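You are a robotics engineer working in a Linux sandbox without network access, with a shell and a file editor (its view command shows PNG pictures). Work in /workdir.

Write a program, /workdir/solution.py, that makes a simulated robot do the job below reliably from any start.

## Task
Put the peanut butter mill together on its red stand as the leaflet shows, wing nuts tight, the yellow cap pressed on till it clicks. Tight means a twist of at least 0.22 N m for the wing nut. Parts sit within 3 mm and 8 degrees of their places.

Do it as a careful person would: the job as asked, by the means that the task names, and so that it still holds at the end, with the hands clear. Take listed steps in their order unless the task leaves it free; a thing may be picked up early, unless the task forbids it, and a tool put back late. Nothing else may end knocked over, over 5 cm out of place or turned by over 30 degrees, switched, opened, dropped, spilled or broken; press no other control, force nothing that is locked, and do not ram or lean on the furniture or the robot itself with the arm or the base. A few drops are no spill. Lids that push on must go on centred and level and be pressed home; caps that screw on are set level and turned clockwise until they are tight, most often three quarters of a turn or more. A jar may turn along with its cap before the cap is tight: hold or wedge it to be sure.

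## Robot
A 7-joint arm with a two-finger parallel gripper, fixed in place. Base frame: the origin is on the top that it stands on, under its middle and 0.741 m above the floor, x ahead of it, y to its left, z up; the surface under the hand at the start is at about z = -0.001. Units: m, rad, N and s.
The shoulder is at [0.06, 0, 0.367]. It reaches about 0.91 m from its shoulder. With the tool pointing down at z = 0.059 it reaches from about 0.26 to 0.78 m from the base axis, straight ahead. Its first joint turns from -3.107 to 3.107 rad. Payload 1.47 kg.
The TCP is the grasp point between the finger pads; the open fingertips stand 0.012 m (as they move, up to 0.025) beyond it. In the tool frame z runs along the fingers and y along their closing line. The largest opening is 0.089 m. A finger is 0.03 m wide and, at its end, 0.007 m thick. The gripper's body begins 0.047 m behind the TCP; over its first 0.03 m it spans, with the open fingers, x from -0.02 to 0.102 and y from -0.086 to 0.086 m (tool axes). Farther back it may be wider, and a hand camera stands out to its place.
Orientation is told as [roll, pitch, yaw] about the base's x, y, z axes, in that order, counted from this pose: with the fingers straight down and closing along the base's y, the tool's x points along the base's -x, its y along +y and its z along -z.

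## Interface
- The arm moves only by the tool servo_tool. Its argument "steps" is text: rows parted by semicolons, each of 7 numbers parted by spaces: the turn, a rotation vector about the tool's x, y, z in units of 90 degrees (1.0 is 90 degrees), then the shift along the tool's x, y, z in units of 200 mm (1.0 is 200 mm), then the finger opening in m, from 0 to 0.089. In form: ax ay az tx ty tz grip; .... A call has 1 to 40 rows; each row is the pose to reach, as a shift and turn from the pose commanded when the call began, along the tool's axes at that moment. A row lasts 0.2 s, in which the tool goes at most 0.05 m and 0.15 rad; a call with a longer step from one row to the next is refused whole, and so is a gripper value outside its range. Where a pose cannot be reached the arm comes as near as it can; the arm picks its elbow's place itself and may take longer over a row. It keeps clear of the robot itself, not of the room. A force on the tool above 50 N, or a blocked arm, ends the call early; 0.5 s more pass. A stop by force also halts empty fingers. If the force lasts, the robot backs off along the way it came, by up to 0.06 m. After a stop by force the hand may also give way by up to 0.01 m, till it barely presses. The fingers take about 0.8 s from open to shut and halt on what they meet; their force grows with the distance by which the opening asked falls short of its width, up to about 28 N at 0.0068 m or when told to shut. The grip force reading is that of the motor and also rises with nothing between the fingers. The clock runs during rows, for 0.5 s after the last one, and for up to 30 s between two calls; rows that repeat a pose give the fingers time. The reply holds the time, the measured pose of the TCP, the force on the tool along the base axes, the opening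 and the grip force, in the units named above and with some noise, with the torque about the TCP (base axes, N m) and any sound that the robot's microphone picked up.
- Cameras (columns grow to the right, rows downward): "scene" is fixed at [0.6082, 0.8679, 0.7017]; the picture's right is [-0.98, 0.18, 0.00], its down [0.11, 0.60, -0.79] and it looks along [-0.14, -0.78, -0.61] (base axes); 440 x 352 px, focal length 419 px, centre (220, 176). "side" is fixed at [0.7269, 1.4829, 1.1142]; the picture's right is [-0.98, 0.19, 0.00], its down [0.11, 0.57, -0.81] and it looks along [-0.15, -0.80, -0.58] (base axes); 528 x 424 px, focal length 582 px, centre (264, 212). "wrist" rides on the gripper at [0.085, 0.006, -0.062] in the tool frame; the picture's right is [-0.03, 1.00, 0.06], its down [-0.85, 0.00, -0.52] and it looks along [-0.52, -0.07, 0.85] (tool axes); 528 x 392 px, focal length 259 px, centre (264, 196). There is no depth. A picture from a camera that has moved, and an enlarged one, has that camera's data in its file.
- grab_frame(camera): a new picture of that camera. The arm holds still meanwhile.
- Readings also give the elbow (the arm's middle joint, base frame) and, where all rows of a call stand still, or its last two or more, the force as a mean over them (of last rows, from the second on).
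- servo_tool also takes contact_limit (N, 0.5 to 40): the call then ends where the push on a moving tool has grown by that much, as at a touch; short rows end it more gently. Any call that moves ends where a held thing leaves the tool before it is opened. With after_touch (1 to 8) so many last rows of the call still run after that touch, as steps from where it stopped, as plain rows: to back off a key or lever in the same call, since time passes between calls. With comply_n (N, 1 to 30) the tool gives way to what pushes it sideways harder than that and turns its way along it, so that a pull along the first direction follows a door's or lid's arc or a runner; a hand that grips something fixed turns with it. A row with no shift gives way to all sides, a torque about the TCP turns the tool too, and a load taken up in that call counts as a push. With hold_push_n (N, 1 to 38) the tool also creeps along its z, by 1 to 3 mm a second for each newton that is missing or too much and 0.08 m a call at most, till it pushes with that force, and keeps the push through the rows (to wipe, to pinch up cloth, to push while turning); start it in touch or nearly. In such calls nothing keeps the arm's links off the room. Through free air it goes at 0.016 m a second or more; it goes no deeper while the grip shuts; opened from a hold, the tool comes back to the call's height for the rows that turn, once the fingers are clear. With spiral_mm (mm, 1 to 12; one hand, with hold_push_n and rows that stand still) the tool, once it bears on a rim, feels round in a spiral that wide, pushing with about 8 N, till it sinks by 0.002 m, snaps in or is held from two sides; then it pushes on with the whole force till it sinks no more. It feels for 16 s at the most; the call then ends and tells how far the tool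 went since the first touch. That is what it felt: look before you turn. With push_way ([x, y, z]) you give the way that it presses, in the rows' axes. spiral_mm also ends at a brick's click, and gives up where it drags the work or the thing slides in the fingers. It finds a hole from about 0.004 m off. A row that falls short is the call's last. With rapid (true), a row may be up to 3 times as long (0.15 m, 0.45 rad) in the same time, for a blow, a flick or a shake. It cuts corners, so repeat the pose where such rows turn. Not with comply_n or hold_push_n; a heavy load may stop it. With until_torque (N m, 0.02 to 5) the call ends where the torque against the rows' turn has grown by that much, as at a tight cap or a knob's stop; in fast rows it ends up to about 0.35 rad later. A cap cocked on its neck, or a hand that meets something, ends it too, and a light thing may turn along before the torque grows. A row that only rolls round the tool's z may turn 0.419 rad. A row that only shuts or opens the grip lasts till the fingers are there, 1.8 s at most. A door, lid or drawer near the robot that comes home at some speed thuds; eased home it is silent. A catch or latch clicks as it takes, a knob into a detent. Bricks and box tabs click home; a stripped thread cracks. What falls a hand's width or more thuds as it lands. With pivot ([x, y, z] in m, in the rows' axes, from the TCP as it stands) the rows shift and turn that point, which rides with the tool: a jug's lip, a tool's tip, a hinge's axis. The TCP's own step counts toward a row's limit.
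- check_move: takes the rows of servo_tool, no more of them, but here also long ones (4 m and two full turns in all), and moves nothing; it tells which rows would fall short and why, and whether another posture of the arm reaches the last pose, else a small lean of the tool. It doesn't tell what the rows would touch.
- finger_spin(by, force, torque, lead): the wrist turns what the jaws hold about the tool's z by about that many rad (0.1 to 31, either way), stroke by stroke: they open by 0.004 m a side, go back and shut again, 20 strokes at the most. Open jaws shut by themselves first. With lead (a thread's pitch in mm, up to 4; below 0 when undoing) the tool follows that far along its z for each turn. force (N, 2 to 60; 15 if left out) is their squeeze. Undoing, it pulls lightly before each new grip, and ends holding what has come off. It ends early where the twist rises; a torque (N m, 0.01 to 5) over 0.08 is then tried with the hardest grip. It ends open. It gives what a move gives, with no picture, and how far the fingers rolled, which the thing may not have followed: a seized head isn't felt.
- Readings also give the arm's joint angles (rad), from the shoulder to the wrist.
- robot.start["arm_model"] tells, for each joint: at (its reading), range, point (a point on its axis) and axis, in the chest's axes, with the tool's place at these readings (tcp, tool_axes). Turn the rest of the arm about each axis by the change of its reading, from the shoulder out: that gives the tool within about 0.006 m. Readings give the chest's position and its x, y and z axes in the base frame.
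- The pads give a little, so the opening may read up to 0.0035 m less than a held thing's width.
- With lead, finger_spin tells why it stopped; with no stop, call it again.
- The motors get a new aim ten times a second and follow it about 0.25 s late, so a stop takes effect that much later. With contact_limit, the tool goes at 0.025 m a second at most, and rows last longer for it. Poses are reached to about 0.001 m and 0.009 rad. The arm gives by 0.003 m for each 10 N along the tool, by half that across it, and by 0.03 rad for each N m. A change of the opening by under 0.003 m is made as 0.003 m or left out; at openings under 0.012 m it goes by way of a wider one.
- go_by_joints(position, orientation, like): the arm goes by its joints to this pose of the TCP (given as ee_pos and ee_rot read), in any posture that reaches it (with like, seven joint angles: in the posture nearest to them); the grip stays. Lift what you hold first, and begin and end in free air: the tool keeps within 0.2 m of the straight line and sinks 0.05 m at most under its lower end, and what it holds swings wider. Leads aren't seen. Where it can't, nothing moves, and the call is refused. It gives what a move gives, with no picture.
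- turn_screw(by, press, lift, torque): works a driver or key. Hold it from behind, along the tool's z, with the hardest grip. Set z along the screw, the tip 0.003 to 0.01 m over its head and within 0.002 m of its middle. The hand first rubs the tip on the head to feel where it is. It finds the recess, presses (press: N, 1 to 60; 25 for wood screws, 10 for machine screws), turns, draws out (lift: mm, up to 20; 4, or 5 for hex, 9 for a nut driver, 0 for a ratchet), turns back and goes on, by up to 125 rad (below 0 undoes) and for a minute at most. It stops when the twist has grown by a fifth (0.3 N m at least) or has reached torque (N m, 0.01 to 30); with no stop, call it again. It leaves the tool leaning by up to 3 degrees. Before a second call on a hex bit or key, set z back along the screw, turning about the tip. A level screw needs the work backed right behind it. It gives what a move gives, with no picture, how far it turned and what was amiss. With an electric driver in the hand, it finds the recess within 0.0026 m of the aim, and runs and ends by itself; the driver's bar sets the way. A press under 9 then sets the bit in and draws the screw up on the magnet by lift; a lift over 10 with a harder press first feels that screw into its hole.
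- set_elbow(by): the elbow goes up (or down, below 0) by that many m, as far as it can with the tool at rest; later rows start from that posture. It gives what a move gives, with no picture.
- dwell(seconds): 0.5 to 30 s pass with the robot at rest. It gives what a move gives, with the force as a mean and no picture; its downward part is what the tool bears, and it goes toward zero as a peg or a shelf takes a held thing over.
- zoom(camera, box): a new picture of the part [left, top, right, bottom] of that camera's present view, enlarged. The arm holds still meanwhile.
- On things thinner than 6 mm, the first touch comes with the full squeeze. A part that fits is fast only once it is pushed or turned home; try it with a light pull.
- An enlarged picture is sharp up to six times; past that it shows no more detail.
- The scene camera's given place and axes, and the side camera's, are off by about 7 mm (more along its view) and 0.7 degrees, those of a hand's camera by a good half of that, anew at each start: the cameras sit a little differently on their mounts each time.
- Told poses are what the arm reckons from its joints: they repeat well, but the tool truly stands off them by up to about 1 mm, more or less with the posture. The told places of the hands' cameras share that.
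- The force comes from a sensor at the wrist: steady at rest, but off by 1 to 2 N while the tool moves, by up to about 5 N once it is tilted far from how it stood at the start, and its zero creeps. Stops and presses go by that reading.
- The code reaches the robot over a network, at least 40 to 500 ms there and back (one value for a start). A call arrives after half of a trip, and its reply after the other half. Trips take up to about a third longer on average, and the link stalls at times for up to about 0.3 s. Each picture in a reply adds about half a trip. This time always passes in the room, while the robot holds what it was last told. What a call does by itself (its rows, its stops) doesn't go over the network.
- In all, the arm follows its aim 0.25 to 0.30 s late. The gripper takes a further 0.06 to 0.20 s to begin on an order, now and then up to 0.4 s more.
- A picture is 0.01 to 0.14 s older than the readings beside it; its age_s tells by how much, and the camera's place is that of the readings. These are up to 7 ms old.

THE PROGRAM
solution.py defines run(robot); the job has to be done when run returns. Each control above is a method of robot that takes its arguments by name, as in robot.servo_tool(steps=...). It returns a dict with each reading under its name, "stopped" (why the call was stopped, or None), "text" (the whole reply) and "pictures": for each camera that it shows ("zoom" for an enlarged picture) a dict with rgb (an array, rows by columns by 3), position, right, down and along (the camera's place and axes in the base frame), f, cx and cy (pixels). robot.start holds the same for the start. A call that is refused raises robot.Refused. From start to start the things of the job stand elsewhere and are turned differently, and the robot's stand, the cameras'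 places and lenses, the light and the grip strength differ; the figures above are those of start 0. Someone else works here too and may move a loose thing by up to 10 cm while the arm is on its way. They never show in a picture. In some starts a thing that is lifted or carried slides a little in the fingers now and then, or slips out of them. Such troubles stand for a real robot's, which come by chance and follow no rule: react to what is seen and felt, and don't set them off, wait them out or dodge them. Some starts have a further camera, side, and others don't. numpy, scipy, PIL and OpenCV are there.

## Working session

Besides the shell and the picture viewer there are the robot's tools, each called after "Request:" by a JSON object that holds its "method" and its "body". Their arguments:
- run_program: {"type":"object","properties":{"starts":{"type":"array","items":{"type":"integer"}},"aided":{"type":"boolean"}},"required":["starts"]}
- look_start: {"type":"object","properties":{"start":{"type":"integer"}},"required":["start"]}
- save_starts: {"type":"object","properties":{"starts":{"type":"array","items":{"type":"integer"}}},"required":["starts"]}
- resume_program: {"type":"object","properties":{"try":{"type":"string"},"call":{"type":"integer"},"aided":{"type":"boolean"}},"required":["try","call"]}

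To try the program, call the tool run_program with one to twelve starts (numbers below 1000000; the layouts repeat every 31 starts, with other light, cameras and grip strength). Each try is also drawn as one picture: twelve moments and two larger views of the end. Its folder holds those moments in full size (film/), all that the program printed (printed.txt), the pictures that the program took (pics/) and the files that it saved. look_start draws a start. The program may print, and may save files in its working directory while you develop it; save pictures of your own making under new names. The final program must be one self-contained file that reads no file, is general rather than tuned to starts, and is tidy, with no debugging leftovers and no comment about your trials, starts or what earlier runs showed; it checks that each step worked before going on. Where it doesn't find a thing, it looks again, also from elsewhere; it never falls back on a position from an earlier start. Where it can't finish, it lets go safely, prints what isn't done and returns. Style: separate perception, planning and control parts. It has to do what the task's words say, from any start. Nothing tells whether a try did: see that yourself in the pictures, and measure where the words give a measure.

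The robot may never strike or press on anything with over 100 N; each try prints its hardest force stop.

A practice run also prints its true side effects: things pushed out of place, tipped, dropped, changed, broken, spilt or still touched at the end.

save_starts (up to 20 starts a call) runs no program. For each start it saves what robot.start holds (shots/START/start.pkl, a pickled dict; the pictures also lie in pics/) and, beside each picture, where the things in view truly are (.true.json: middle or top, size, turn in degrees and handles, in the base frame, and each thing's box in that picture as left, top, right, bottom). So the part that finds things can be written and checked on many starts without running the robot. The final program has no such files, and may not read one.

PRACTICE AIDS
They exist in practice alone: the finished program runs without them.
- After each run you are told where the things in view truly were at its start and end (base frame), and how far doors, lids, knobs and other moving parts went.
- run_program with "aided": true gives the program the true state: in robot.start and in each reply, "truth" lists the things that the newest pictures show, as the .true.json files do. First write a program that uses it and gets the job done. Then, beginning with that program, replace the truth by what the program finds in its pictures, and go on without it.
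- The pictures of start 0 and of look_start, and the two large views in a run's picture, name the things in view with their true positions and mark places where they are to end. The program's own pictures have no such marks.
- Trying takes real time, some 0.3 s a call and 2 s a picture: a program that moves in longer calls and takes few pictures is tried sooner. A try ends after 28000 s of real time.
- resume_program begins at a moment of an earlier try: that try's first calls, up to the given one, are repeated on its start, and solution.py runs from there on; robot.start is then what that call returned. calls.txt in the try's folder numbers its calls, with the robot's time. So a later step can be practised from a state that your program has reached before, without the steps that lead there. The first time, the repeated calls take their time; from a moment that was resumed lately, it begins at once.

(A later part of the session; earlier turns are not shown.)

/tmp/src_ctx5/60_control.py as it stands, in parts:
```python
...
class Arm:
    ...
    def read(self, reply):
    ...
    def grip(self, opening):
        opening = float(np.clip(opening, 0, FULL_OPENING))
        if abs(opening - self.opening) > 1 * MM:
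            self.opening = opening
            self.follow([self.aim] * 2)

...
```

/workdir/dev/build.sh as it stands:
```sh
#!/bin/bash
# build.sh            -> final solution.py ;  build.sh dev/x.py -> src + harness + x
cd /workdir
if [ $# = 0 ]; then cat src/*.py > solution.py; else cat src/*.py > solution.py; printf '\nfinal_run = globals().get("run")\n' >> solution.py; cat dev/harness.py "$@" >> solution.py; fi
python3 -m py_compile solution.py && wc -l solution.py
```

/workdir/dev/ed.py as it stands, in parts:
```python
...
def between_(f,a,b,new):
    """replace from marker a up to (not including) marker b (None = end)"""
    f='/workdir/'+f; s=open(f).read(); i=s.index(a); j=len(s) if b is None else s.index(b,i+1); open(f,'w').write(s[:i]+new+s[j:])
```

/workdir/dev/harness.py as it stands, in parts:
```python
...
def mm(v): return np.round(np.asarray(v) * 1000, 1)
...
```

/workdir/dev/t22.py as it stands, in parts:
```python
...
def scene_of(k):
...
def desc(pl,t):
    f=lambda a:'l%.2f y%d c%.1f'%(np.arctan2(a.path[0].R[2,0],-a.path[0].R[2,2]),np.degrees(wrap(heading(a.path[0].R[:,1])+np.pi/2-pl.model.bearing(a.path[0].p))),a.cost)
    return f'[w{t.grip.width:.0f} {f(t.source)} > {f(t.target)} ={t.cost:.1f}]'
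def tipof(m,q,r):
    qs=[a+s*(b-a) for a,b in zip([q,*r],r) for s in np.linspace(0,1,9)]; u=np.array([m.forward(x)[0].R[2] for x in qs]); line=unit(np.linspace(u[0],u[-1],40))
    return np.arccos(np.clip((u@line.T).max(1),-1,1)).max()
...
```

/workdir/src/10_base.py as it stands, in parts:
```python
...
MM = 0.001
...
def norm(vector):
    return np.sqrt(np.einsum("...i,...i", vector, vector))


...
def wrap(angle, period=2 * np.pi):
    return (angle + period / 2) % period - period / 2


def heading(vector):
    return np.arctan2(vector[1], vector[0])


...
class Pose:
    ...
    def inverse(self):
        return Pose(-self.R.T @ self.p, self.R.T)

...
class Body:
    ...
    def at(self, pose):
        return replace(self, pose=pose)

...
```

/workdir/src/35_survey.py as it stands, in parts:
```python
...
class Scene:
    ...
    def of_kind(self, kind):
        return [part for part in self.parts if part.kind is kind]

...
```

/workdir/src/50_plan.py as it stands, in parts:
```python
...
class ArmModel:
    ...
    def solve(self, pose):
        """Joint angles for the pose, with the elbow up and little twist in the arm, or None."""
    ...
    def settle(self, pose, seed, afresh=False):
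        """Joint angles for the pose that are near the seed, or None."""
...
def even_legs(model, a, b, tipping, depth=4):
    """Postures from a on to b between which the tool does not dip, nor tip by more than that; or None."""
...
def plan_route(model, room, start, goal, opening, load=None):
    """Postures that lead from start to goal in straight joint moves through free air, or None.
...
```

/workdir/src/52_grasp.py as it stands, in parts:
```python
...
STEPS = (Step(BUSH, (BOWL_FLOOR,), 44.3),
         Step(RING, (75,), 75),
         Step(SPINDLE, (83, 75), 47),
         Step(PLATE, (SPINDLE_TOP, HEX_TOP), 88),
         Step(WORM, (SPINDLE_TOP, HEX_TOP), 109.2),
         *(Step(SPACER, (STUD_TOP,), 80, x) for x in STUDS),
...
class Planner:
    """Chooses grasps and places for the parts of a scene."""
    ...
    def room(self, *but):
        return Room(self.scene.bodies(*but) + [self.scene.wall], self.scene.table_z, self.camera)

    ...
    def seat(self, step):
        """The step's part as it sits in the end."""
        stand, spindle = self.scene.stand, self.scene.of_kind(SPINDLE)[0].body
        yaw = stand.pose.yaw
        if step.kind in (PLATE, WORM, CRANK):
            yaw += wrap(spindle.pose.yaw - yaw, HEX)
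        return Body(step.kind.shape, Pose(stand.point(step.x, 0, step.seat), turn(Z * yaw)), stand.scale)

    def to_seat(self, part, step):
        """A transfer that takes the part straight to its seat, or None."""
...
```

```bash
cd /workdir && cat src/66_fitter.py src/70_job.py; cat dev/e13.py dev/harness.py
```

```text
class Hand:
    """Takes parts, carries them and sets them down."""

    def __init__(self, arm, eye, planner):
        self.arm, self.eye, self.planner, self.scene = arm, eye, planner, planner.scene
        self.part = self.plan = self.load = None

    @property
    def held(self):
        """The held part's body, where it is now."""
        return self.load.at(self.arm.tool @ self.load.pose)

    def check(self, arrived):
        if self.load and not self.arm.is_holding:
            raise Setback(f"the {self.part.kind.name} slipped out of the fingers")
        if not arrived:
            raise Setback("the arm did not get through")

    def go(self, pose):
        distance, angle = self.arm.aim.apart(pose)
        if distance < 0.012 and angle < 0.06:
            self.check(self.arm.move(pose))
        else:
            self.check(self.arm.travel(pose, self.planner.room(self.part), self.load))

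    def approach(self, part, make_plan):
        """Goes over the part and looks at it closely; gives the transfer that suits it, or None."""
        for _ in range(4):
            plan = make_plan()
            if not plan:
                return None
            self.arm.grip(plan.source.opening)
            self.go(plan.source.path[-1])
            before = part.body.pose
            if not self.scene.refit(part, self.eye.close_up(part.body.skin, 0.012)):
                raise Setback(f"the {part.kind.name} is not where it was")
            shift, angle = before.apart(part.body.pose)
            if shift < 4 * MM and angle < 0.05:
                change = part.body.pose @ before.inverse()
                plan.source.path = [change @ pose for pose in plan.source.path]
                return plan
        raise Setback(f"the {part.kind.name} does not keep still")

    def miss(self, part, plan, what):
        """Backs out of a grasp that has failed; after two in a row the part is looked for anew."""
        _, risen, clear = plan.source.path
        self.arm.grip(plan.source.opening)
        self.arm.follow(self.arm.line(risen, clear) if self.arm.tool.p[2] < risen.p[2] else self.arm.line(clear))
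        part.misses += 1
        if part.misses % 2 == 0:
            self.scene.forget(part)
        raise Setback(what)

    def take(self, part, plan):
        arm, (grasp, risen, clear) = self.arm, plan.source.path
        if not (arm.move(risen.blend(clear, 0.25)) and arm.follow(arm.line(risen, grasp) + [grasp], contact_limit=5)):
            self.miss(part, plan, f"the fingers met something over the {part.kind.name}")
        arm.grip(0)
        misfit = abs(arm.width - plan.grip.width * part.body.scale * MM)
        if not arm.is_holding or misfit > 4 * MM and not plan.grip.rough:
            self.miss(part, plan, f"the {part.kind.name} is not between the fingers")
        part.misses = 0
        arm.has_clicked = False
        self.part, self.plan, self.load = part, plan, part.body.at(arm.tool.inverse() @ part.body.pose)
        self.check(arm.follow(arm.line(risen, clear, step=0.015)))

    def look(self, foot=(-np.inf, np.inf)):
        """Looks how the part lies between the fingers; touch may have told bounds for its foot's height."""
        view = self.eye.close_up(self.held.skin, 0.01)
        body = locate_held(self.held, view, self.scene.bodies(self.part))
        if body:
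            sight, z = body.middle - view.pose.p, body.pose.p[2]
            pose = body.pose.shifted(sight / sight[2] * (np.clip(z, *foot) - z))
            self.load = body.at(self.arm.tool.inverse() @ pose)

    def bring(self):
        """Takes the held part to just over where it goes."""
        _, hover, clear = self.plan.target.path
        self.go(clear)
        self.check(self.arm.move(hover, rest=2))
        if not self.plan.grip.rough:
            self.look()

    def aim_for(self, goal):
        """The pose to command so that the held part is at the goal (a pose)."""
        pose, period = self.held.pose, self.part.kind.period
        rotation = between(pose.R[:, 2], goal.R[:, 2])
        if period and self.part.kind is not NUT and goal.tilt < 0.1:
            rotation = turn(Z * wrap(turn_vector(goal.R @ (rotation @ pose.R).T)[2], period)) @ rotation
        axes = rotation @ self.arm.tool.R
        return Pose(goal.p - axes @ self.load.pose.p, axes)

    @property
    def swing(self):
        """By how much the held part has tipped between the fingers."""
        planned = self.plan.target.path[0].R.T @ self.plan.goal.pose.R[:, 2]
        return norm(planned - self.load.pose.R[:, 2])

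    def release(self):
        """Opens, and leaves as planned."""
        arm, (_, risen, clear) = self.arm, self.plan.target.path
        self.part.body = self.held
        self.part = self.load = None
        arm.grip(self.plan.target.opening)
        up = Pose(np.r_[arm.aim.p[:2], max(risen.p[2], arm.aim.p[2])], arm.aim.R)
        self.check(arm.follow(arm.line(up, up.shifted(clear.p - risen.p))))

    def set_down(self):
        """Puts the held part on the table, which rights it if it has tipped between the fingers."""
        arm, part, plan = self.arm, self.part, self.plan
        self.bring()
        aim = self.aim_for(plan.goal.pose) if self.swing < 0.15 else plan.target.path[0]
        self.check(arm.move(Pose(np.r_[aim.p[:2], arm.aim.p[2]], aim.R), rest=1))
        for limit in (1.5, 6, 6):
            if arm.tool.p[2] > aim.p[2] + 2.5 * MM:
                arm.feel(aim.shifted(-2.5 * MM * Z * (plan.grip is not ENDWAYS)), limit, 1 * MM)
                self.check(True)
        self.release()
        part.body = plan.goal
        if plan.target is not plan.source:
            part.body = part.kind.resting(np.r_[plan.goal.middle[:2], self.scene.table_z], plan.goal.pose.R, plan.goal.scale)
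            if not self.scene.refit(part, self.eye.close_up(part.body.skin, 0.025), fallen=plan.goal.pose.tilt > 0.1):
                raise Setback(f"the {part.kind.name} did not stay where it was put")

    def recover(self):
        """Gets the hand free after a setback; a part that it still holds is set aside."""
        if self.load and self.arm.is_holding:
            self.rise()
            self.check(True)
            self.plan = self.planner.aside(self.part, self.plan)
            self.set_down()
        elif self.load:
            self.part.body = self.held
            self.scene.forget(self.part)
            self.part = self.load = None
        self.rise()

    def rise(self):
        """Goes straight up until there is room round the hand and what it holds."""
        arm, room = self.arm, self.planner.room(self.part)
        for height in np.arange(0, 0.2, 0.01):
            pose = arm.aim.shifted(height * Z)
            points = pose.apply(self.load.skin if self.load else fingertip(arm.width) * Z[None])
            if min(room.for_hand(pose, arm.width), room.for_points(points), points[:, 2].min() - room.table_z) > 0.015:
                break
        if height:
            arm.move(pose, 0.01, contact_limit=20)


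PROBES = [np.array(probe) for probe in (
    (0, 0), (1, 0), (-1, 0), (0, 1), (0, -1), (1, 1), (-1, -1), (1, -1), (-1, 1), (2, 0), (-2, 0), (0, 2), (0, -2))]
NUT_END, NUT_PITCH = 122.5, 1.25
WING_OPENING = 14 * MM
TIGHT = 0.29
SLACK = 2.5 * MM
MOST_SWING = 0.25


class Fitter:
    """Puts parts on the mill and makes them fast."""

    def __init__(self, hand):
        self.hand, self.arm, self.eye = hand, hand.arm, hand.eye
        self.planner, self.scene = hand.planner, hand.scene
        self.free_force = np.zeros(3)

    def find_mouth(self, step, goal):
        """The goal's pose, set over the hole, stud or spindle as the camera sees it from here."""
        stand, hand = self.scene.stand, self.hand
        host = self.scene.of_kind(SPINDLE)[0].body if step.entry == SPINDLE_TOP else stand
        view = self.eye.close_up(stand.point(step.x, 0, step.entry), 0.03)
        others = [body for body in self.scene.bodies(hand.part) if body is not host] + [hand.held]
        return goal.pose.shifted((host.pose.p - stand.pose.p) * [1, 1, 0] + locate_host(host, view, others))

    def ledges(self, step):
        """The heights over the seat at which the part may bear."""
        return (np.array([*step.ledges, step.seat]) - step.seat) * self.scene.scale * MM

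    def lower(self, step, seat):
        """Feels down, slowly past the ledges; gives the height over the seat at which the part bears."""
        aim, ledges = self.hand.aim_for(seat), self.ledges(step)
        heights = [self.arm.aim.p[2] - aim.p[2]]
        while heights[-1] > -6 * MM:
            heights.append(heights[-1] - np.clip(np.abs(heights[-1] - ledges).min() / 3, 1 * MM, 5 * MM))
        self.arm.follow([aim.shifted(height * Z) for height in heights[1:]],
                        contact_limit=2.5 if step.kind is NUT else 5)
        self.hand.check(True)
        return self.hand.held.pose.p[2] - seat.p[2]

    def probes(self, step, seat):
        """Poses near the seat to try for a part that bears too early, first the way that it is pushed."""
        push = unit(self.arm.force[:2] - self.free_force[:2]) * (norm(self.arm.force[:2] - self.free_force[:2]) > 1.2)
        twist = 0.07 if step.kind.period == HEX or step.kind is CRANK else 0.015 if step.kind is UPPER else 0
        poses = [seat.shifted(np.r_[probe, 0] * MM) for probe in sorted(PROBES, key=lambda p: norm(p - push))]
        return poses[:1] + [seat.turned(Z * side * twist) for side in (1, -1) if twist] + poses[1:]

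    def work_in(self, step, seat):
        """Lowers the held part until it sits, or only rubs a little over its seat; tells whether it does.

        Where it is caught on a ledge, it is looked at again and tried a little to the side.
        """
        arm, hand, ledges = self.arm, self.hand, self.ledges(step)
        self.free_force = arm.force
        gap = self.lower(step, seat)
        while gap > SLACK:
            ledge, touched = ledges[np.abs(ledges - gap).argmin()], arm.tool.p[2]
            is_caught = abs(ledge - gap) < 7 * MM
            for count, other in enumerate(self.probes(step, seat)):
                if count == 3 and gap < min(0.02, ledges[-2] - 7 * MM):
                    return True
                hand.check(arm.move(Pose(np.r_[arm.aim.p[:2], touched + 2.5 * MM], arm.aim.R), rest=1))
                if is_caught and count % 5 == 0:
                    hand.look(seat.p[2] + ledge + arm.tool.p[2] - touched + np.array([-2, 0.7]) * MM)
                if hand.swing > MOST_SWING:
                    return False
                aim = hand.aim_for(other)
                hand.check(arm.move(aim.shifted((hand.held.pose.p[2] - seat.p[2]) * Z), rest=1))
                before = hand.held.pose.p[2] - seat.p[2] - 2.5 * MM
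                gap = self.lower(step, other)
                if gap < max(SLACK, before - 2 * MM):
                    seat = other
                    break
            else:
                return False
        return True

    def insert(self, step):
        """Puts the held part in its place, lets go, and looks whether it sits."""
        hand, part, goal = self.hand, self.hand.part, self.hand.plan.goal
        hand.bring()
        if hand.swing > MOST_SWING:
            raise Setback(f"the {part.kind.name} has tipped between the fingers")
        seat = self.find_mouth(step, goal)
        over = (step.rise * goal.scale + 5 * MM) * Z
        hand.check(self.arm.move(hand.aim_for(seat).shifted(over), rest=2))
        if not self.work_in(step, seat):
            raise Setback(f"the {part.kind.name} does not go down to its seat")
        hand.release()
        self.scene.spot_seated(part, goal, [self.eye.close_up(goal.skin, 0.01)])
        if not part.fitted:
            raise Setback(f"the {part.kind.name} is not seen in its seat")

    def wind(self, place, first, last, step, zero):
        """Turns the gripped nut from one yaw to another, or till it is tight; tells whether it is."""
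        arm, yaws = self.arm, np.linspace(first, last, int((first - last) / step) + 2)[1:]
        arm.follow([Pose(place, leaning(yaw)) for yaw in yaws], until_torque=0.1)
        twists = [0.1 if arm.stopped else arm.torque[2] - zero]
        while twists[-1] > 0.07 and min(twists[-2:]) < TIGHT and len(twists) < 12:
            arm.follow([arm.aim.turned(-Z * np.clip(1.4 * (TIGHT + 0.02 - twists[-1]), 0, 0.1))] * 3)
            twists.append(arm.torque[2] - zero)
        return len(twists) > 1 and min(twists[-2:]) >= TIGHT

    def tighten(self, nut):
        """Screws a wing nut down by half turns until it is tight."""
        arm, hand, stand = self.arm, self.hand, self.scene.stand
        last = arm.model.bearing(nut.body.pose.p) - np.pi / 2

        def on_wings(yaw, height):
            tips = stand.point(0, 0, max(height + 13, STUD_TOP + 1.5))[2]
            return Pose(np.r_[nut.body.pose.p[:2], tips + fingertip(4 * MM)], leaning(yaw))

        height = (nut.body.pose.p - stand.pose.p)[2] / stand.scale / MM
        arm.grip(WING_OPENING)
        now = last + (nut.body.pose.yaw - last) % np.pi
        hand.go(on_wings(now, height).shifted(0.07 * Z))
        self.scene.spot_seated(nut, nut.body, [self.eye.close_up(nut.body.skin, 0.01)])
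        if not nut.fitted:
            raise Setback("the wing nut is not on its stud")
        yaw, zeros = last + (nut.body.pose.yaw - last) % np.pi, []
        for _ in range(24):
            grasp = on_wings(yaw, height)
            back = [Pose(grasp.p + 0.013 * Z, leaning(a)) for a in np.linspace(now, yaw, int(abs(yaw - now) / 0.38) + 2)]
            hand.check(arm.follow(arm.line(back[0]) + back[1:] + [back[-1], grasp, grasp], contact_limit=6))
            zeros.append(arm.torque[2])
            arm.grip(0)
            if not 2 * MM < arm.width < 6 * MM:
                arm.grip(WING_OPENING)
                raise Setback("the wing nut's wings are not between the fingers")
            tight = self.wind(grasp.p, yaw, last, 0.26 if height > NUT_END + 2 else 0.1, np.mean(zeros[-6:]))
            height = max(NUT_END, height - NUT_PITCH * (yaw - last) / (2 * np.pi))
            nut.body = nut.body.at(Pose(np.r_[nut.body.pose.p[:2], stand.point(0, 0, height)[2]], turn(Z * arm.tool.yaw)))
            arm.grip(WING_OPENING)
            if tight:
                hand.check(arm.move(arm.aim.shifted(0.09 * Z)))
                return
            now, yaw = last + 1 + wrap(arm.aim.yaw - last - 1), last + np.pi
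        raise Setback("the wing nut does not get tight")

    def press(self, cap):
        """Presses on the cap with shut fingers, harder and harder, until it clicks."""
        arm, hand = self.arm, self.hand
        access = self.planner.from_above(cap, cap.body.point(0, 0, 16), circle(12))
        if not access:
            raise Setback("there is no room to press on the cap")
        top, risen, clear = access.path
        arm.grip(0)
        hand.go(clear)
        hand.check(arm.move(risen.shifted(6 * MM * Z), rest=1))
        if arm.feel(top.shifted(-6 * MM * Z), 3, 2 * MM):
            cap.fitted = False
            raise Setback("the cap is not under the fingers")
        for push in (10, 17, 24, 30, 35, 38):
            if not arm.has_clicked:
                arm.follow([arm.aim] * 8, hold_push_n=push)
        if not arm.has_clicked:
            arm.feel(arm.aim.shifted(-3 * MM * Z), 7, 0.3 * MM)
        hand.check(arm.follow(arm.line(risen, clear)))
        if not arm.has_clicked:
            raise Setback("the cap has not clicked")


# =============================================================================
# The job
# =============================================================================

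ATTEMPTS = 10


class Job:
    """Works through the leaflet's steps."""

    def __init__(self, robot):
        self.arm = Arm(robot)
        self.eye = Eye(robot, self.arm)
        self.scout = Scout(self.arm, self.eye)
        self.hand, self.placed = None, {}

    def prepare(self):
        self.scene = self.scout.survey()
        self.planner = Planner(self.arm.model, self.scene, self.eye.mount)
        self.hand = Hand(self.arm, self.eye, self.planner)
        self.fitter = Fitter(self.hand)

    def shift(self, part):
        """Moves a part to a better place or posture on the table; tells whether there was one."""
        plan = self.hand.approach(part, lambda: self.planner.to_table(part))
        if plan:
            self.hand.take(part, plan)
            self.hand.set_down()
        return plan is not None

    def place(self, step):
        """Brings a part to the step's seat, by way of the table if it needs another grip."""
        hand, planner = self.hand, self.planner
        part = min((p for p in self.scene.of_kind(step.kind) if not p.fitted), key=lambda p: not p.body)
        self.placed[step] = part
        if not part.body:
            self.scout.search(planner, part, step)
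        for _ in range(6):
            if plan := hand.approach(part, lambda: planner.to_seat(part, step)):
                hand.take(part, plan)
                return self.fitter.insert(step)
            if not any(self.shift(other) for other in (part, *planner.neighbours(part))):
                break
        self.scene.forget(part)
        raise Setback(f"there is no way to take the {part.kind.name}")

    def do(self, step):
        if step not in self.placed or not self.placed[step].fitted:
            self.place(step)
        if step.kind is NUT:
            self.fitter.tighten(self.placed[step])
        if step.kind is CAP:
            self.fitter.press(self.placed[step])

    def withdraw(self):
        """Leaves the hand empty and well clear of everything."""
        self.hand.recover()
        self.arm.move(self.arm.aim.shifted(0.1 * Z))
        self.arm.grip(FULL_OPENING)

    def persist(self, action, *arguments):
        """Tries an action until it works; tells whether it did."""
        for attempt in range(ATTEMPTS):
            try:
                if attempt and self.hand:
                    self.hand.recover()
                action(*arguments)
                return True
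            except Setback as setback:
                print(f"Setback: {setback}.")
        return False


def run(robot):
    job, left = Job(robot), list(STEPS)
    if job.persist(job.prepare):
        while left and job.persist(job.do, left[0]):
            left.pop(0)
        job.persist(job.withdraw)
    print("Not done: " + ", ".join(step.kind.name for step in left) if left else "The mill is put together.")
def spy(robot, job):
    import builtins
    global print
    print = lambda *a, **k: builtins.print(*a, **k) if 'file' in k else (P('PRINT', *a), builtins.print(f'[{robot.n}]', *a))
    def wrap_(cls, name, after=None, before=None):
        f = getattr(cls, name) if cls else globals()[name]
        def g(*a, **k):
            s = before(*a, **k) if before else None
            r = f(*a, **k)
            if after:
                try: after(r, s, *a, **k)
                except Exception: P('SPYERR', traceback.format_exc()[-300:])
            return r
        setattr(cls, name, g) if cls else globals().__setitem__(name, g)
    def ck(name):
        pickle.dump(dumps(job.scene, job.arm, job.eye, call=robot.n, k=name), open(f'ck_{name}.pkl', 'wb'))
    def b_do(s, step):
        k = STEPS.index(step); P('=====', k, step.kind.name, 'call', robot.n)
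        if not os.path.exists(f'ck_{k}.pkl'): robot.dwell(seconds=0.5); ck(k)
    wrap_(Job, 'do', before=b_do)
    def a_refit(r, b0, s, part, view, **k):
        b = part.body or b0; P('refit', r, pdiff(b0.pose, b.pose), np.round(support(b, [view], s.bodies(part)), 2), true_of(robot, part.kind, b.middle))
        if not r: shot(robot, 'refit', [b], view)
    wrap_(Scene, 'refit', a_refit, lambda s, part, view, **k: part.body)
    def desc(t):
        f = lambda a: 'l%.2f y%d c%.1f' % (np.arctan2(a.path[0].R[2, 0], -a.path[0].R[2, 2]), np.degrees(wrap(heading(a.path[0].R[:, 1]) + np.pi / 2 - job.arm.model.bearing(a.path[0].p))), a.cost)
        return f'[{f(t.source)} > {f(t.target)} ={t.cost:.1f}] w{t.grip.width}'
    wrap_(Hand, 'take', before=lambda s, part, plan: P('take', desc(plan)))
    def a_held(r, _, body, view, others, *more):
        b = r or body; P('inhand', bool(r), pdiff(body.pose, b.pose, level_axes(view.hand.pose)), np.round(support(b, [view], others), 2), true_of(robot, job.hand.part.kind, b.middle)); shot(robot, 'held', [b], view, others)
        pickle.dump((robot.n, job.hand.part.kind.name, body.pose.p, body.pose.R, body.scale), open('held.pkl', 'ab'))
    wrap_(None, 'locate_held', a_held)
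    def a_host(r, _, host, view, others):
        b = host.at(host.pose.shifted(r)); P('host', mm(r @ level_axes(view.hand.pose)), np.round(support(b, [view], others), 2)); shot(robot, 'host', [b], view, others)
    wrap_(None, 'locate_host', a_host)
    wrap_(Fitter, 'lower', lambda r, _, s, step, seat: P('gap', mm(r), mm(s.hand.held.pose.p - seat.p)[:2], true_of(robot, s.hand.part.kind, s.hand.held.middle)))
    def a_seated(r, _, s, part, seat, views):
        b = part.body or seat; P('seated', part.fitted, pdiff(seat.pose, b.pose), np.round(support(b, views, s.bodies(part)), 2), true_of(robot, part.kind, seat.middle)); shot(robot, 'after', [b], views[0], s.bodies(part))
    wrap_(Scene, 'spot_seated', a_seated)
    def report(*a, **k):
        for p in job.scene.parts if hasattr(job, 'scene') else ():
            if not p.body: P('MISSING', p.kind.name)
    def a_search(r, _, s, planner, part, *more): P('found', mm(part.body.middle), np.degrees(part.body.pose.tilt), true_of(robot, part.kind, part.body.middle)); report()
    wrap_(Scout, 'search', a_search, lambda *a: P('SEARCH'))
    wrap_(Job, 'prepare', lambda *a: (report(), P('scale', job.scene.scale, 'stand', mm(job.scene.stand.pose.p), np.degrees(job.scene.stand.pose.yaw))))
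def main(robot):
    global Job
    if 'CK' in globals():
        job = Job.__new__(Job); job.scene, job.arm, job.eye = restore(robot, CK); job.scout = Scout(job.arm, job.eye); job.placed = {}; job.hand = None
        job.scout.survey = lambda: job.scene
        keep = Job.persist; Job.persist = lambda s, action, *a: bool(a) and STEPS.index(a[0]) < CK['k'] or keep(s, action, *a)
    else: job = Job(robot)
    spy(robot, job); cls = Job; Job = lambda robot: job
    try: final_run(robot)
    finally:
        pickle.dump(dumps(job.scene, job.arm, job.eye, call=robot.n), open('ck_end.pkl', 'wb'))
# ---------------------------------------------------------------- dev harness
import pickle, time, traceback, sys, os
np.set_printoptions(precision=2, suppress=True, linewidth=220)
OUT = None
def P(*a):
    print(*a, file=OUT, flush=True)
def mm(v): return np.round(np.asarray(v) * 1000, 1)
class Recorder:
    def __init__(s, robot):
        global OUT
        OUT = open('out.txt', 'w')
        s.robot = robot; s.start = robot.start; s.Refused = robot.Refused; s.n = 0
        s.file = open('rec.pkl', 'wb'); s.keep('start', {}, robot.start); s.truth = robot.start.get('truth'); s.t0 = time.time(); s.time = 0
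    def keep(s, name, kw, r):
        if isinstance(r, dict):
            r = dict(r); r['pictures'] = {k: {**p, 'rgb': cv2.imencode('.png', p['rgb'])[1]} for k, p in (r.get('pictures') or {}).items()}
        pickle.dump((name, kw, r), s.file); s.file.flush()
    def __getattr__(s, name):
        def call(**kw):
            s.n += 1
            try: r = getattr(s.robot, name)(**kw)
            except s.Refused as e:
                s.n -= 1; P(f'  REFUSED', name, str(e)[:200]); raise
            s.keep(name, kw, r); s.last = r
            if r.get('truth') is not None: s.truth = r['truth']
            opts = {k: v for k, v in kw.items() if k not in ('steps', 'position', 'orientation', 'like', 'box', 'camera')}
            if 'ee_pos' in r and name not in ('zoom', 'grab_frame'):
                s.time = r['time_s']
                extra = [l for l in r['text'].splitlines() if l.strip() and not l.startswith(('time_s', 'ee_', 'ft_', 'moment', 'grip_w', 'grasp_f', 'joint a', 'elbow', 'chest', 'mean force', 'truth', 'joints allow', 'stops so far'))]
                P(f'  [{s.n}] {name[:5]} t{r["time_s"]:.0f}', opts or '', mm(r['ee_pos']), 'F', np.round(r['ft_force'], 1), 'M', np.round(r['moment'], 2), 'w', mm(r['grip_width']), r['grasp_force'], ' | '.join(extra)[:420])
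            else: P(f'  [{s.n}] {name}', r['text'][:200].replace('\n', ' ') if name == 'check_move' else '')
            return r
        return call
def run(robot):
    r = Recorder(robot)
    try: main(r)
    except Exception: P(traceback.format_exc()); print(traceback.format_exc()[-600:])
    print('calls', r.n, 'real', round(time.time() - r.t0), 'cpu', round(time.process_time()), 'sim', r.time)
```

```bash
cd /workdir && dev/build.sh dev/ck.py dev/e13.py && (python3 dev/t22.py $(seq 0 2 30) > /tmp/a.txt 2>&1 & python3 dev/t22.py $(seq 1 2 29) > /tmp/b.txt 2>&1; wait; cat /tmp/a.txt /tmp/b.txt | cut -c1-220)
```

```text
2433 solution.py
Still running in the background as job /tmp/bash_jobs.1000/2927c32c8281 (pid 18407).
```

```bash
sleep 120; cat /tmp/a.txt /tmp/b.txt | cut -c1-220
```

```text
0 64 s legs 60 stagings 2 
  upper plate r0.30 [w52 l0.67 y-62 c0.3 > l0.67 y-85 c0.8 =2.0] NOTSTEADY1.04 17s
  wing nut r0.10 [w32 l-0.55 y39 c1.4 > l-0.55 y-89 c0.0 =4.5][w22 l-0.04 y124 c0.0 > l1.16 y92 c0.5 =1.1][w38 l0.00 y-90 c0.0 > l0.00 y-4 c0.0 =0.0] 6s
2 46 s legs 60 stagings 0 
  upper plate r0.39 [w52 l0.67 y-47 c0.0 > l0.67 y3 c1.2 =2.1] NOTSTEADY0.27 7s
  wing nut r0.32 [w38 l0.40 y40 c0.2 > l-1.17 y-17 c0.0 =1.1] NOTSTEADY0.73 13s
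4 48 s legs 64 stagings 2 
  upper plate r0.23 [w52 l0.67 y67 c0.5 > l0.67 y46 c0.7 =2.1] NOTSTEADY0.74 16s
  wing nut r0.37 [w38 l0.40 y3 c0.9 > l0.40 y0 c0.2 =1.4][w22 l-0.04 y89 c0.0 > l1.16 y-92 c0.5 =1.0][w38 l0.00 y90 c0.0 > l0.00 y0 c0.0 =0.0] 3s
  crank r0.13 [w25 l0.80 y-112 c0.8 > l0.80 y-13 c0.7 =3.8] 2s
6 67 s legs 52 stagings 0 
  black spacer r0.19 [w18 l0.67 y-66 c0.0 > l0.67 y-144 c1.3 =2.0] NOTSTEADY1.15 16s
  upper plate r0.26 [w52 l0.67 y-66 c0.3 > l0.67 y-78 c0.9 =2.1] NOTSTEADY1.04 21s
8 41 s legs 61 stagings 0 
  crank r0.50 [w25 l0.55 y89 c1.2 > l0.55 y-68 c0.0 =3.1] 1s
10 42 s legs 57 stagings 2 
  upper plate r0.30 [w52 l0.67 y47 c0.1 > l0.67 y2 c1.0 =2.0] NOTSTEADY0.22 11s
  wing nut r0.31 [w22 l0.95 y112 c1.5 > l0.95 y121 c0.1 =3.5][w22 l-0.04 y117 c0.1 > l1.16 y-92 c0.5 =1.1][w38 l0.00 y90 c0.0 > l0.00 y-2 c0.0 =0.0] 6s
12 73 s legs 62 stagings 1 
  toothed plate r0.44 [w28 l0.67 y-18 c0.0 > l0.67 y-55 c0.4 =1.4] NOTSTEADY0.27 6s
  upper plate r0.27 [w52 l0.67 y75 c0.3 > l0.67 y50 c0.3 =1.5] NOTSTEADY0.78 18s
14 56 s legs 60 stagings 2 
  wing nut r0.52 [w26 l0.95 y-78 c1.2 > l0.95 y-91 c0.0 =3.2][w22 l-0.04 y-78 c0.0 > l1.16 y-92 c0.5 =1.0][w38 l0.00 y90 c0.0 > l0.00 y-4 c0.0 =0.0] 7s
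  crank r0.27 [w25 l0.67 y45 c2.2 > l0.67 y66 c0.0 =4.3] NOTSTEADY0.73 14s
16 50 s legs 61 stagings 0 
18 57 s legs 51 stagings 0 
  upper plate r0.21 [w52 l0.67 y-75 c0.3 > l0.67 y71 c0.9 =2.1] NOTSTEADY0.30 21s
20 52 s legs 53 stagings 0 
  upper plate r0.31 [w52 l0.67 y-40 c0.2 > l0.67 y-60 c0.5 =1.5] NOTSTEADY0.62 17s
  yellow cap r0.37  NONE 4s
22 35 s legs 55 stagings 0 
  upper plate r0.35 [w52 l0.67 y35 c0.1 > l0.67 y57 c0.7 =1.7] NOTSTEADY0.60 16s
24 47 s legs 57 stagings 2 
  upper plate r0.28 [w52 l0.67 y51 c0.2 > l0.67 y51 c0.2 =1.4] NOTSTEADY0.68 14s
  wing nut r0.48 [w24 l0.00 y-31 c0.0 > l0.00 y60 c0.0 =1.0][w22 l-0.04 y53 c0.0 > l1.16 y-92 c0.5 =1.1][w38 l0.00 y-90 c0.0 > l0.00 y-2 c0.0 =0.0] 4s
1 62 s legs 60 stagings 0 
  upper plate r0.17 [w52 l0.67 y-87 c0.0 > l0.67 y-132 c0.9 =1.9] NOTSTEADY1.32 20s
  wing nut r0.33 [w38 l-0.40 y97 c0.1 > l1.17 y56 c0.4 =1.3] NOTSTEADY0.55 13s
3 36 s legs 72 stagings 2 
  upper plate r0.25 [w52 l0.67 y129 c1.3 > l0.67 y-143 c1.3 =3.6] NOTSTEADY0.24 7s
  wing nut r0.22 [w24 l-0.20 y-50 c0.4 > l-0.20 y-60 c0.0 =1.8][w22 l-0.04 y-52 c0.0 > l1.16 y-92 c0.5 =1.0][w38 l0.00 y90 c0.0 > l0.00 y0 c0.0 =0.1] 5s
5 44 s legs 59 stagings 1 
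  upper plate r0.18 [w52 l0.67 y-75 c0.3 > l0.67 y66 c0.3 =1.5] NOTSTEADY0.30 13s
7 35 s legs 53 stagings 0 
  upper plate r0.25 [w52 l0.67 y83 c0.6 > l0.67 y48 c0.7 =2.3] NOTSTEADY0.75 10s
9 51 s legs 60 stagings 0 
  upper plate r0.26 [w52 l0.67 y87 c0.3 > l0.67 y-136 c1.3 =2.6] NOTSTEADY0.32 11s
  blue spring r0.29 [w16 l0.67 y-66 c0.5 > l0.67 y-53 c0.6 =1.8] NOTSTEADY0.77 11s
11 59 s legs 57 stagings 1 
  toothed plate r0.30 [w28 l0.67 y47 c0.1 > l0.67 y-6 c0.7 =1.8] NOTSTEADY0.21 13s
  upper plate r0.31 [w52 l0.67 y-52 c0.1 > l0.67 y-66 c0.5 =1.5] NOTSTEADY0.75 19s
13 27 s legs 57 stagings 0 
15 38 s legs 68 stagings 0 
17 44 s legs 60 stagings 2 
  wing nut r0.77 [w23 l0.40 y16 c0.0 > l0.40 y89 c0.0 =1.5][w22 l-0.04 y-86 c0.0 > l1.16 y-92 c0.5 =1.1][w38 l0.00 y89 c0.0 > l0.00 y-2 c0.0 =0.0] 3s
19 34 s legs 58 stagings 1 
21 35 s legs 62 stagings 2 
  wing nut r0.78 [w22 l0.40 y-10 c0.0 > l0.40 y89 c0.0 =1.5][w22 l-0.04 y-89 c0.0 > l1.16 y-92 c0.5 =1.1][w38 l0.00 y90 c0.0 > l0.00 y0 c0.0 =0.0] 3s
23 42 s legs 67 stagings 0 
  upper plate r0.29 [w52 l0.67 y-53 c0.2 > l0.67 y-84 c0.4 =1.5] NOTSTEADY0.79 16s
25 40 s legs 58 stagings 2 
  brass bush r0.23 [w32 l0.00 y3 c0.7 > l0.00 y-2 c0.5 =1.7] NOTSTEADY0.40 5s
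  wing nut r0.74 [w38 l0.55 y57 c0.0 > l0.55 y0 c0.2 =0.7][w22 l-0.04 y89 c0.0 > l1.16 y92 c0.4 =1.0][w38 l0.00 y90 c0.0 > l0.00 y1 c0.0 =0.0] 3s
27 40 s legs 47 stagings 0 
  upper plate r0.17 [w52 l0.67 y-76 c0.6 > l0.67 y77 c0.1 =1.7] NOTSTEADY0.23 14s
29 69 s legs 69 stagings 0 
  toothed plate r0.39 [w28 l0.67 y-33 c0.0 > l0.67 y0 c0.9 =1.8] NOTSTEADY0.27 7s
  blue spring r0.15 [w16 l0.55 y-81 c0.1 > l0.55 y-63 c0.7 =1.5] NOTSTEADY0.79 16s
  wing nut r0.38 [w38 l-0.40 y98 c0.1 > l1.17 y38 c0.0 =0.9] NOTSTEADY0.45 15s
```

```bash
cd /workdir && cat dev/rv.py | head -30; cat dev/off.py | head -30; diff /tmp/src_ctx5/50_plan.py src/50_plan.py
```

```text
exec(open('/workdir/dev/off.py').read()); exec(open('/workdir/dev/ck.py').read())
class Run:
    """views of a run by call number"""
    def __init__(s,d):
        s.d=d=rundir(d); s.rec=load(d); cks=sorted(glob.glob(d+'/ck_*.pkl'),key=os.path.getmtime); s.ck=pickle.load(open(cks[-1],'rb'))
        import re
        s.first=int(re.search(r'\[(\d+)\]',open(d+'/out.txt').read()).group(1)); s.scene,s.model,s.mount=restore_scene(s.ck)
    def reply(s,n): return s.rec[n-s.first+1][2]
    def state(s,n):
        while not (isinstance(s.reply(n),dict) and 'ee_pos' in s.reply(n)): n-=1
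        return s.reply(n)
    def view(s,n):
        r=s.reply(n); v=View(list(r['pictures'].values())[-1],Pose(*s.ck['corr']))
        v.hand=Body(finger_shape(round(s.state(n)['grip_width']/MM)),v.told@Pose(*s.ck['mount']).inverse()); return v
    def true(s,n,kind,near=None):
        near=s.view(n).hand.pose.p if near is None else near
        t=min([t for t in s.reply(n)['truth'] if NAMES.get(t['name']) is kind],key=lambda t:norm(t['centre']-near)); return t
def shrink(v,k):
    w=View.__new__(View); vars(w).update(vars(v)); w.rgb=cv2.resize(v.rgb,None,fx=k,fy=k,interpolation=cv2.INTER_AREA); w.f=v.f*k; w.centre=(v.centre+.5)*k-.5; w.size=np.array(w.rgb.shape[1::-1]); return w
import glob,pickle,sys,time,os
for _f in sorted(glob.glob('/workdir/src/*.py')): exec(compile(open(_f).read(),_f,'exec'))
sys.path.insert(0,'/workdir/dev'); from mont import mont
np.set_printoptions(precision=2,suppress=True,linewidth=220)
def mm(v): return np.round(np.asarray(v)*1000,1)
def rundir(r): return r if os.path.isdir(str(r)) else glob.glob('/workdir/runs/%03d_*'%int(r))[0]
def load(run):
    out=[]
    with open(rundir(run)+'/rec.pkl','rb') as f:
        while True:
            try: n,kw,r=pickle.load(f)
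            except EOFError: break
            if isinstance(r,dict):
                for p in r['pictures'].values(): p['rgb']=cv2.imdecode(p['rgb'],1)
            out.append((n,kw,r))
    return out
class Replay:
    class Refused(Exception): pass
    def __init__(s,rec): s.rec=rec; s.start=rec[0][2]; s.n=0
    def __getattr__(s,name):
        def call(**kw):
            s.n+=1; n,k,r=s.rec[s.n]
            assert n==name,(s.n,n,name)
            if isinstance(r,str): raise s.Refused(r)
            return r
        return call
def draw(bodies,v,zoom=2,crop=True,others=(),size=500,pad=10):
    im=cv2.resize(v.rgb[...,::-1],None,fx=zoom,fy=zoom,interpolation=cv2.INTER_CUBIC); allp=[]
    for b in bodies:
        l=outline(b,v,[o for o in [*bodies,*others] if o is not b]); Q=(l.pixels+.5)*zoom-.5; allp.append((v.project(b.skin)+.5)*zoom)
44c44
<     def solve(self, pose, seed=None):
---
>     def solve(self, pose):
46,48c46
<         wrist = pose.p - 0.25 * pose.R[:, 2]
<         if norm(wrist - self.shoulder) > 0.725:
<             return None
---
>         wrist, found = pose.p - 0.25 * pose.R[:, 2], []
50,51c48,57
<         joints = np.array([bearing, 0.2, 0, 1.8, 0, 0.9, wrap(bearing - heading(pose.R[:, 1]) - np.pi / 2)]
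<                           if seed is None else seed, float)
---
>         roll = wrap(bearing - heading(pose.R[:, 1]) - np.pi / 2)
>         for shoulder, elbow, bend in ((0.2, 1.8, 0.9), (0.7, 2.4, -1.2)) if norm(wrist - self.shoulder) < 0.725 else ():
>             if not found or abs(found[0][4]) > np.pi / 2:
>                 joints = self.settle(pose, [bearing, shoulder, 0, elbow, 0, bend, roll], afresh=True)
>                 found += [] if joints is None else [joints]
>         return min(found, key=lambda joints: abs(joints[4]), default=None)
> 
>     def settle(self, pose, seed, afresh=False):
>         """Joint angles for the pose that are near the seed, or None."""
>         joints = np.array(seed, float)
56c62
<             if round_ > 8 * (seed is None) and np.abs(error).max() < 1e-4:
---
>             if round_ > 8 * afresh and np.abs(error).max() < 1e-4:
64c70
<         if seed is None:
---
>         if afresh:
109,110c115,116
<     def for_hand(self, tool, opening, enough=0.03):
<         """The least gap round the hand; its bulk counts as a little bigger."""
---
>     def hand_boxes(self, opening):
>         """The middles and half sizes of the hand's boxes, and how much bigger each one counts."""
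114,119c120,133
<         middles, halves = (boxes[:, ::2] + boxes[:, 1::2]) / 2, (boxes[:, 1::2] - boxes[:, ::2]) / 2
<         centres = tool.apply(middles)
<         over_table = centres[:, 2] - halves @ np.abs(tool.R[2]) - self.table_z
<         if over_table.min() < 0:
<             return over_table.min()
<         gap = min(enough, (over_table - spare)[len(fingers):].min())
---
>         return (boxes[:, ::2] + boxes[:, 1::2]) / 2, (boxes[:, 1::2] - boxes[:, ::2]) / 2, spare
> 
>     def over_table(self, tool, opening):
>         """How high each of the hand's boxes is over the table."""
>         middles, halves, spare = self.hand_boxes(opening)
>         return tool.apply(middles)[:, 2] - halves @ np.abs(tool.R[2]) - spare - self.table_z
> 
>     def for_hand(self, tool, opening, enough=0.03):
>         """The least gap round the hand; the fingers may come as near to the table as they like."""
>         heights = self.over_table(tool, opening)
>         if heights.min() < 0:
>             return heights.min()
>         middles, halves, spare = self.hand_boxes(opening)
>         centres, gap = tool.apply(middles), min(enough, heights[spare > 0].min())
150c164
<     halfway = model.solve(evened(0.5)[0], (a + b) / 2) if depth else None
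---
>     halfway = model.settle(evened(0.5)[0], (a + b) / 2) if depth else None
175c189
<         options = [model.solve(Pose(place, tool.R), joints) for place in places]
---
>         options = [model.settle(Pose(place, tool.R), joints) for place in places]
```

```bash
cd /workdir && cat > dev/t30.py <<'E'
exec(open('/workdir/dev/t22.py').read().split("if __name__")[0])
k=int(sys.argv[1]); arm,eye,sc=scene_of(k); pl=Planner(arm.model,sc,eye.mount); m=arm.model
for i,st in enumerate(STEPS):
    part=[p for p in sc.of_kind(st.kind) if not p.fitted][0]
    if i==int(sys.argv[2]): break
    part.body=pl.seat(st); part.fitted=True
t0=time.time(); t=pl.to_seat(part,st); print(desc(pl,t),time.time()-t0)
q1=m.solve(t.source.path[-1]); q2=m.solve(t.target.path[-1]); print(q1,q2,mm(t.source.path[-1].p),mm(t.target.path[-1].p))
for tip in (.12,.3): print(tip,even_legs(m,q1,q2,tip))
t0=time.time(); r=plan_route(m,pl.room(part),q1,q2,t.grip.width*MM*sc.scale,part.body.at(t.source.path[0].inverse()@part.body.pose)); print(time.time()-t0,np.array(r),tipof(m,q1,r))
print(m.low,m.high)
E
for a in "0 7" "2 7" "7 7" "6 5"; do python3 dev/t30.py $a; done; grep -h REFUSED runs/025*/out.txt | sort | uniq -c | head
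```

```text
[w52 l0.67 y-62 c0.3 > l0.67 y-85 c0.8 =2.0] 4.237881183624268
[ 0.47  0.73  0.21  2.43  1.98 -0.79  0.1 ] [ 0.41 -0.01 -0.    2.17 -0.69  1.25  2.13] [333.4 -10.9  64.3] [489.5  38.4 316.6]
0.12 None
0.3 None
7.6005988121032715 [[ 0.41  0.07  0.18  2.38  2.46 -1.13 -0.68]
 [ 0.41 -0.01 -0.    2.17 -0.69  1.25  2.13]] 1.0368876255042716
[-2.99 -1.96 -2.99  0.52 -2.99 -1.6  -2.87] [2.99 2.   2.99 3.1  2.99 3.05 2.87]
[w52 l0.67 y-47 c0.0 > l0.67 y3 c1.2 =2.1] 4.718903303146362
[-1.22  0.58 -0.04  2.52  1.47 -0.64 -0.07] [-0.83 -0.48 -0.07  2.87  0.08  0.08 -0.13] [ -41.3 -375.1   98.7] [ 316.8 -324.1  305.1]
0.12 None
0.3 [array([-0.83, -0.48, -0.07,  2.87,  0.08,  0.08, -0.13])]
4.311683893203735 [[-1.52  0.36  0.07  2.54  1.53 -0.65 -0.39]
 [-0.44  0.6  -1.1   2.49  0.33 -0.04  0.67]
 [-0.38  0.55 -1.08  2.38  0.19  0.04  0.69]
 [-0.28  0.32 -1.1   2.32 -0.34  0.19  0.96]
 [-1.3  -0.05  0.12  2.28 -0.45  0.44  0.75]
 [-0.9  -0.51 -0.    2.25  0.    1.   -0.  ]
 [-0.83 -0.48 -0.07  2.87  0.08  0.08 -0.13]] 0.26999961656745425
[-2.99 -1.96 -2.99  0.52 -2.99 -1.6  -2.87] [2.99 2.   2.99 3.1  2.99 3.05 2.87]
[w52 l0.67 y83 c0.6 > l0.67 y48 c0.7 =2.3] 5.448242425918579
[-1.5   0.67 -0.23  2.57 -1.88 -0.77 -0.2 ] [-0.65 -0.47 -0.21  2.68  0.78  0.73 -1.62] [ 213.4 -210.3   73.7] [ 372.3 -224.4  310.1]
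0.12 None
0.3 None
4.803335905075073 [[-0.65 -0.47 -0.21  2.68  0.78  0.73 -1.62]] 0.748229962807665
[-2.99 -1.96 -2.99  0.52 -2.99 -1.6  -2.87] [2.99 2.   2.99 3.1  2.99 3.05 2.87]
[w18 l0.67 y-66 c0.0 > l0.67 y-144 c1.3 =2.0] 7.522759437561035
[ 1.03  0.52  0.12  2.82  2.01 -0.61  0.33] [ 0.31  0.56 -0.06  1.57 -0.26  1.62  2.73] [247.    1.4  95.5] [518.7  53.5 236.3]
0.12 None
0.3 None
8.410816669464111 [[ 0.59  0.32  0.27  2.7   2.08 -0.81 -0.12]
 [ 0.31  0.56 -0.06  1.57 -0.26  1.62  2.73]] 1.1453280550108893
[-2.99 -1.96 -2.99  0.52 -2.99 -1.6  -2.87] [2.99 2.   2.99 3.1  2.99 3.05 2.87]
     10   REFUSED go_by_joints it found no way there; nothing moved
```

```bash
cd /workdir && cat > /tmp/e.py <<'E'
exec(open('/workdir/dev/ed.py').read())
between_('src/50_plan.py','    def solve(self, pose):','    def settle(self','''    def solve(self, pose):
        """Joint angles for the pose, with the elbow up and little twist in the arm, or None."""
        wrist = pose.p - 0.25 * pose.R[:, 2]
        if norm(wrist - self.shoulder) > 0.725:
            return None
        bearing = self.bearing(wrist)
        roll = wrap(bearing - heading(pose.R[:, 1]) - np.pi / 2)
        wrist_down = self.settle(pose, [bearing, 0.2, 0, 1.8, 0, 0.9, roll], afresh=True)
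        if wrist_down is not None and abs(wrist_down[4]) < 2:
            return wrist_down
        wrist_up = self.settle(pose, [bearing, 0.7, 0, 2.4, 0, -1.2, roll], afresh=True)
        return wrist_up if wrist_up is not None and abs(wrist_up[4]) < 1.1 else wrist_down

''')
E
cat dev/ed.py; python3 /tmp/e.py; sed -n 40,62p src/50_plan.py; for a in "0 7" "2 7" "7 7" "6 5"; do python3 dev/t30.py $a; done
```

```text
def sub(f,a,b,n=1):
    f='/workdir/'+f; s=open(f).read(); assert a in s,(f,a); open(f,'w').write(s.replace(a,b) if n==0 else s.replace(a,b,n))
def between_(f,a,b,new):
    """replace from marker a up to (not including) marker b (None = end)"""
    f='/workdir/'+f; s=open(f).read(); i=s.index(a); j=len(s) if b is None else s.index(b,i+1); open(f,'w').write(s[:i]+new+s[j:])
        """Grows from 0 to 1 as a joint nears its limit or the wrist straightens."""
        slack = min((joints - self.low).min(), (self.high - joints).min(), abs(joints[5]))
        return max(0.0, 1 - slack / 0.3)

    def solve(self, pose):
        """Joint angles for the pose, with the elbow up and little twist in the arm, or None."""
        wrist = pose.p - 0.25 * pose.R[:, 2]
        if norm(wrist - self.shoulder) > 0.725:
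            return None
        bearing = self.bearing(wrist)
        roll = wrap(bearing - heading(pose.R[:, 1]) - np.pi / 2)
        wrist_down = self.settle(pose, [bearing, 0.2, 0, 1.8, 0, 0.9, roll], afresh=True)
        if wrist_down is not None and abs(wrist_down[4]) < 2:
            return wrist_down
        wrist_up = self.settle(pose, [bearing, 0.7, 0, 2.4, 0, -1.2, roll], afresh=True)
        return wrist_up if wrist_up is not None and abs(wrist_up[4]) < 1.1 else wrist_down

    def settle(self, pose, seed, afresh=False):
        """Joint angles for the pose that are near the seed, or None."""
        joints = np.array(seed, float)
        twist = np.array([0, 0, 1.0, 0, 0.6, 0, 0])
        for round_ in range(40):
            tool, points, axes = self.forward(joints)
[w52 l0.67 y117 c0.4 > l0.67 y-85 c0.8 =2.2] 7.5328896045684814
[-0.73  0.3   0.09  2.45  0.53  0.97 -2.78] [ 0.41 -0.01 -0.    2.17 -0.69  1.25  2.13] [ 346.2 -101.6  107.6] [489.5  38.4 316.6]
0.12 None
0.3 None
0.4360923767089844 [[-0.66  0.25  0.09  2.28  0.52  1.14 -2.63]
 [-0.43 -0.06 -0.17  2.59  0.94  0.86 -2.27]
 [-0.15 -0.34 -0.36  2.82  1.03  0.54 -1.96]
 [ 0.36 -0.57 -0.58  3.05  0.38 -0.04 -0.85]
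 [-0.26 -0.5   0.41  2.85 -0.68  0.22  1.19]
 [ 0.41 -0.01 -0.    2.17 -0.69  1.25  2.13]] 0.11883914166203947
[-2.99 -1.96 -2.99  0.52 -2.99 -1.6  -2.87] [2.99 2.   2.99 3.1  2.99 3.05 2.87]
[w52 l0.67 y-2 c0.2 > l0.67 y48 c0.6 =1.6] 4.643671274185181
[-1.8   0.52  0.    2.89  0.07 -0.93  0.03] [-0.95 -0.34 -0.17  2.6   0.85  0.71 -1.67] [ -42.4 -374.1   98.7] [ 316.1 -325.4  305.1]
0.12 None
0.3 None
0.3693962097167969 [[-1.56  0.23 -0.03  2.83  0.32 -0.59 -0.03]
 [-1.84  0.03 -0.06  2.89 -0.43 -0.46  0.15]
 [-0.92 -0.27 -0.91  2.79  0.17 -0.13 -0.48]
 [-0.41 -0.33 -1.4   2.83  0.24 -0.26 -0.69]
 [-1.28 -0.15 -0.05  2.65  1.65  0.13 -1.84]
 [-0.95 -0.34 -0.17  2.6   0.85  0.71 -1.67]] 0.10790705953029286
[-2.99 -1.96 -2.99  0.52 -2.99 -1.6  -2.87] [2.99 2.   2.99 3.1  2.99 3.05 2.87]
[w52 l0.67 y113 c0.6 > l0.67 y78 c0.7 =2.3] 7.844810247421265
[-1.65  0.2   0.05  2.51  0.47  1.03 -2.82] [-0.91 -0.2  -0.06  2.4   0.72  1.17 -2.08] [ 134.1 -264.9  126.4] [ 372.8 -225.2  310.1]
0.12 [array([-0.91, -0.2 , -0.06,  2.4 ,  0.72,  1.17, -2.08])]
0.3 [array([-0.91, -0.2 , -0.06,  2.4 ,  0.72,  1.17, -2.08])]
0.1376640796661377 [[-0.91 -0.2  -0.06  2.4   0.72  1.17 -2.08]] 0.06232035954231221
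[-2.99 -1.96 -2.99  0.52 -2.99 -1.6  -2.87] [2.99 2.   2.99 3.1  2.99 3.05 2.87]
[w18 l0.67 y101 c0.4 > l0.67 y-144 c1.3 =2.4] 8.409892559051514
[-1.99  0.8   0.97  2.63 -0.54  0.77 -2.17] [ 0.31  0.56 -0.06  1.57 -0.26  1.62  2.73] [263.6 -95.1  52.3] [518.7  53.5 236.3]
0.12 None
0.3 None
0.9012117385864258 [[-1.71  0.25  1.09  2.73  0.36  0.8  -2.63]
 [-1.01  0.2   0.35  1.46  0.41  1.97 -2.31]
 [-0.7  -0.04  0.02  1.87  0.65  1.51 -1.91]
 [-0.49 -0.34 -0.1   2.31  0.69  0.92 -1.41]
 [-0.23 -0.51 -0.13  2.62  0.32  0.39 -0.54]
 [-0.37 -0.48  0.23  2.69 -0.25  0.28  0.5 ]
 [-0.06 -0.24  0.18  2.45 -0.84  0.7   1.59]
 [ 0.24  0.1   0.02  2.11 -0.75  1.13  2.06]
 [ 0.31  0.56 -0.06  1.57 -0.26  1.62  2.73]] 0.08897513823463124
[-2.99 -1.96 -2.99  0.52 -2.99 -1.6  -2.87] [2.99 2.   2.99 3.1  2.99 3.05 2.87]
```

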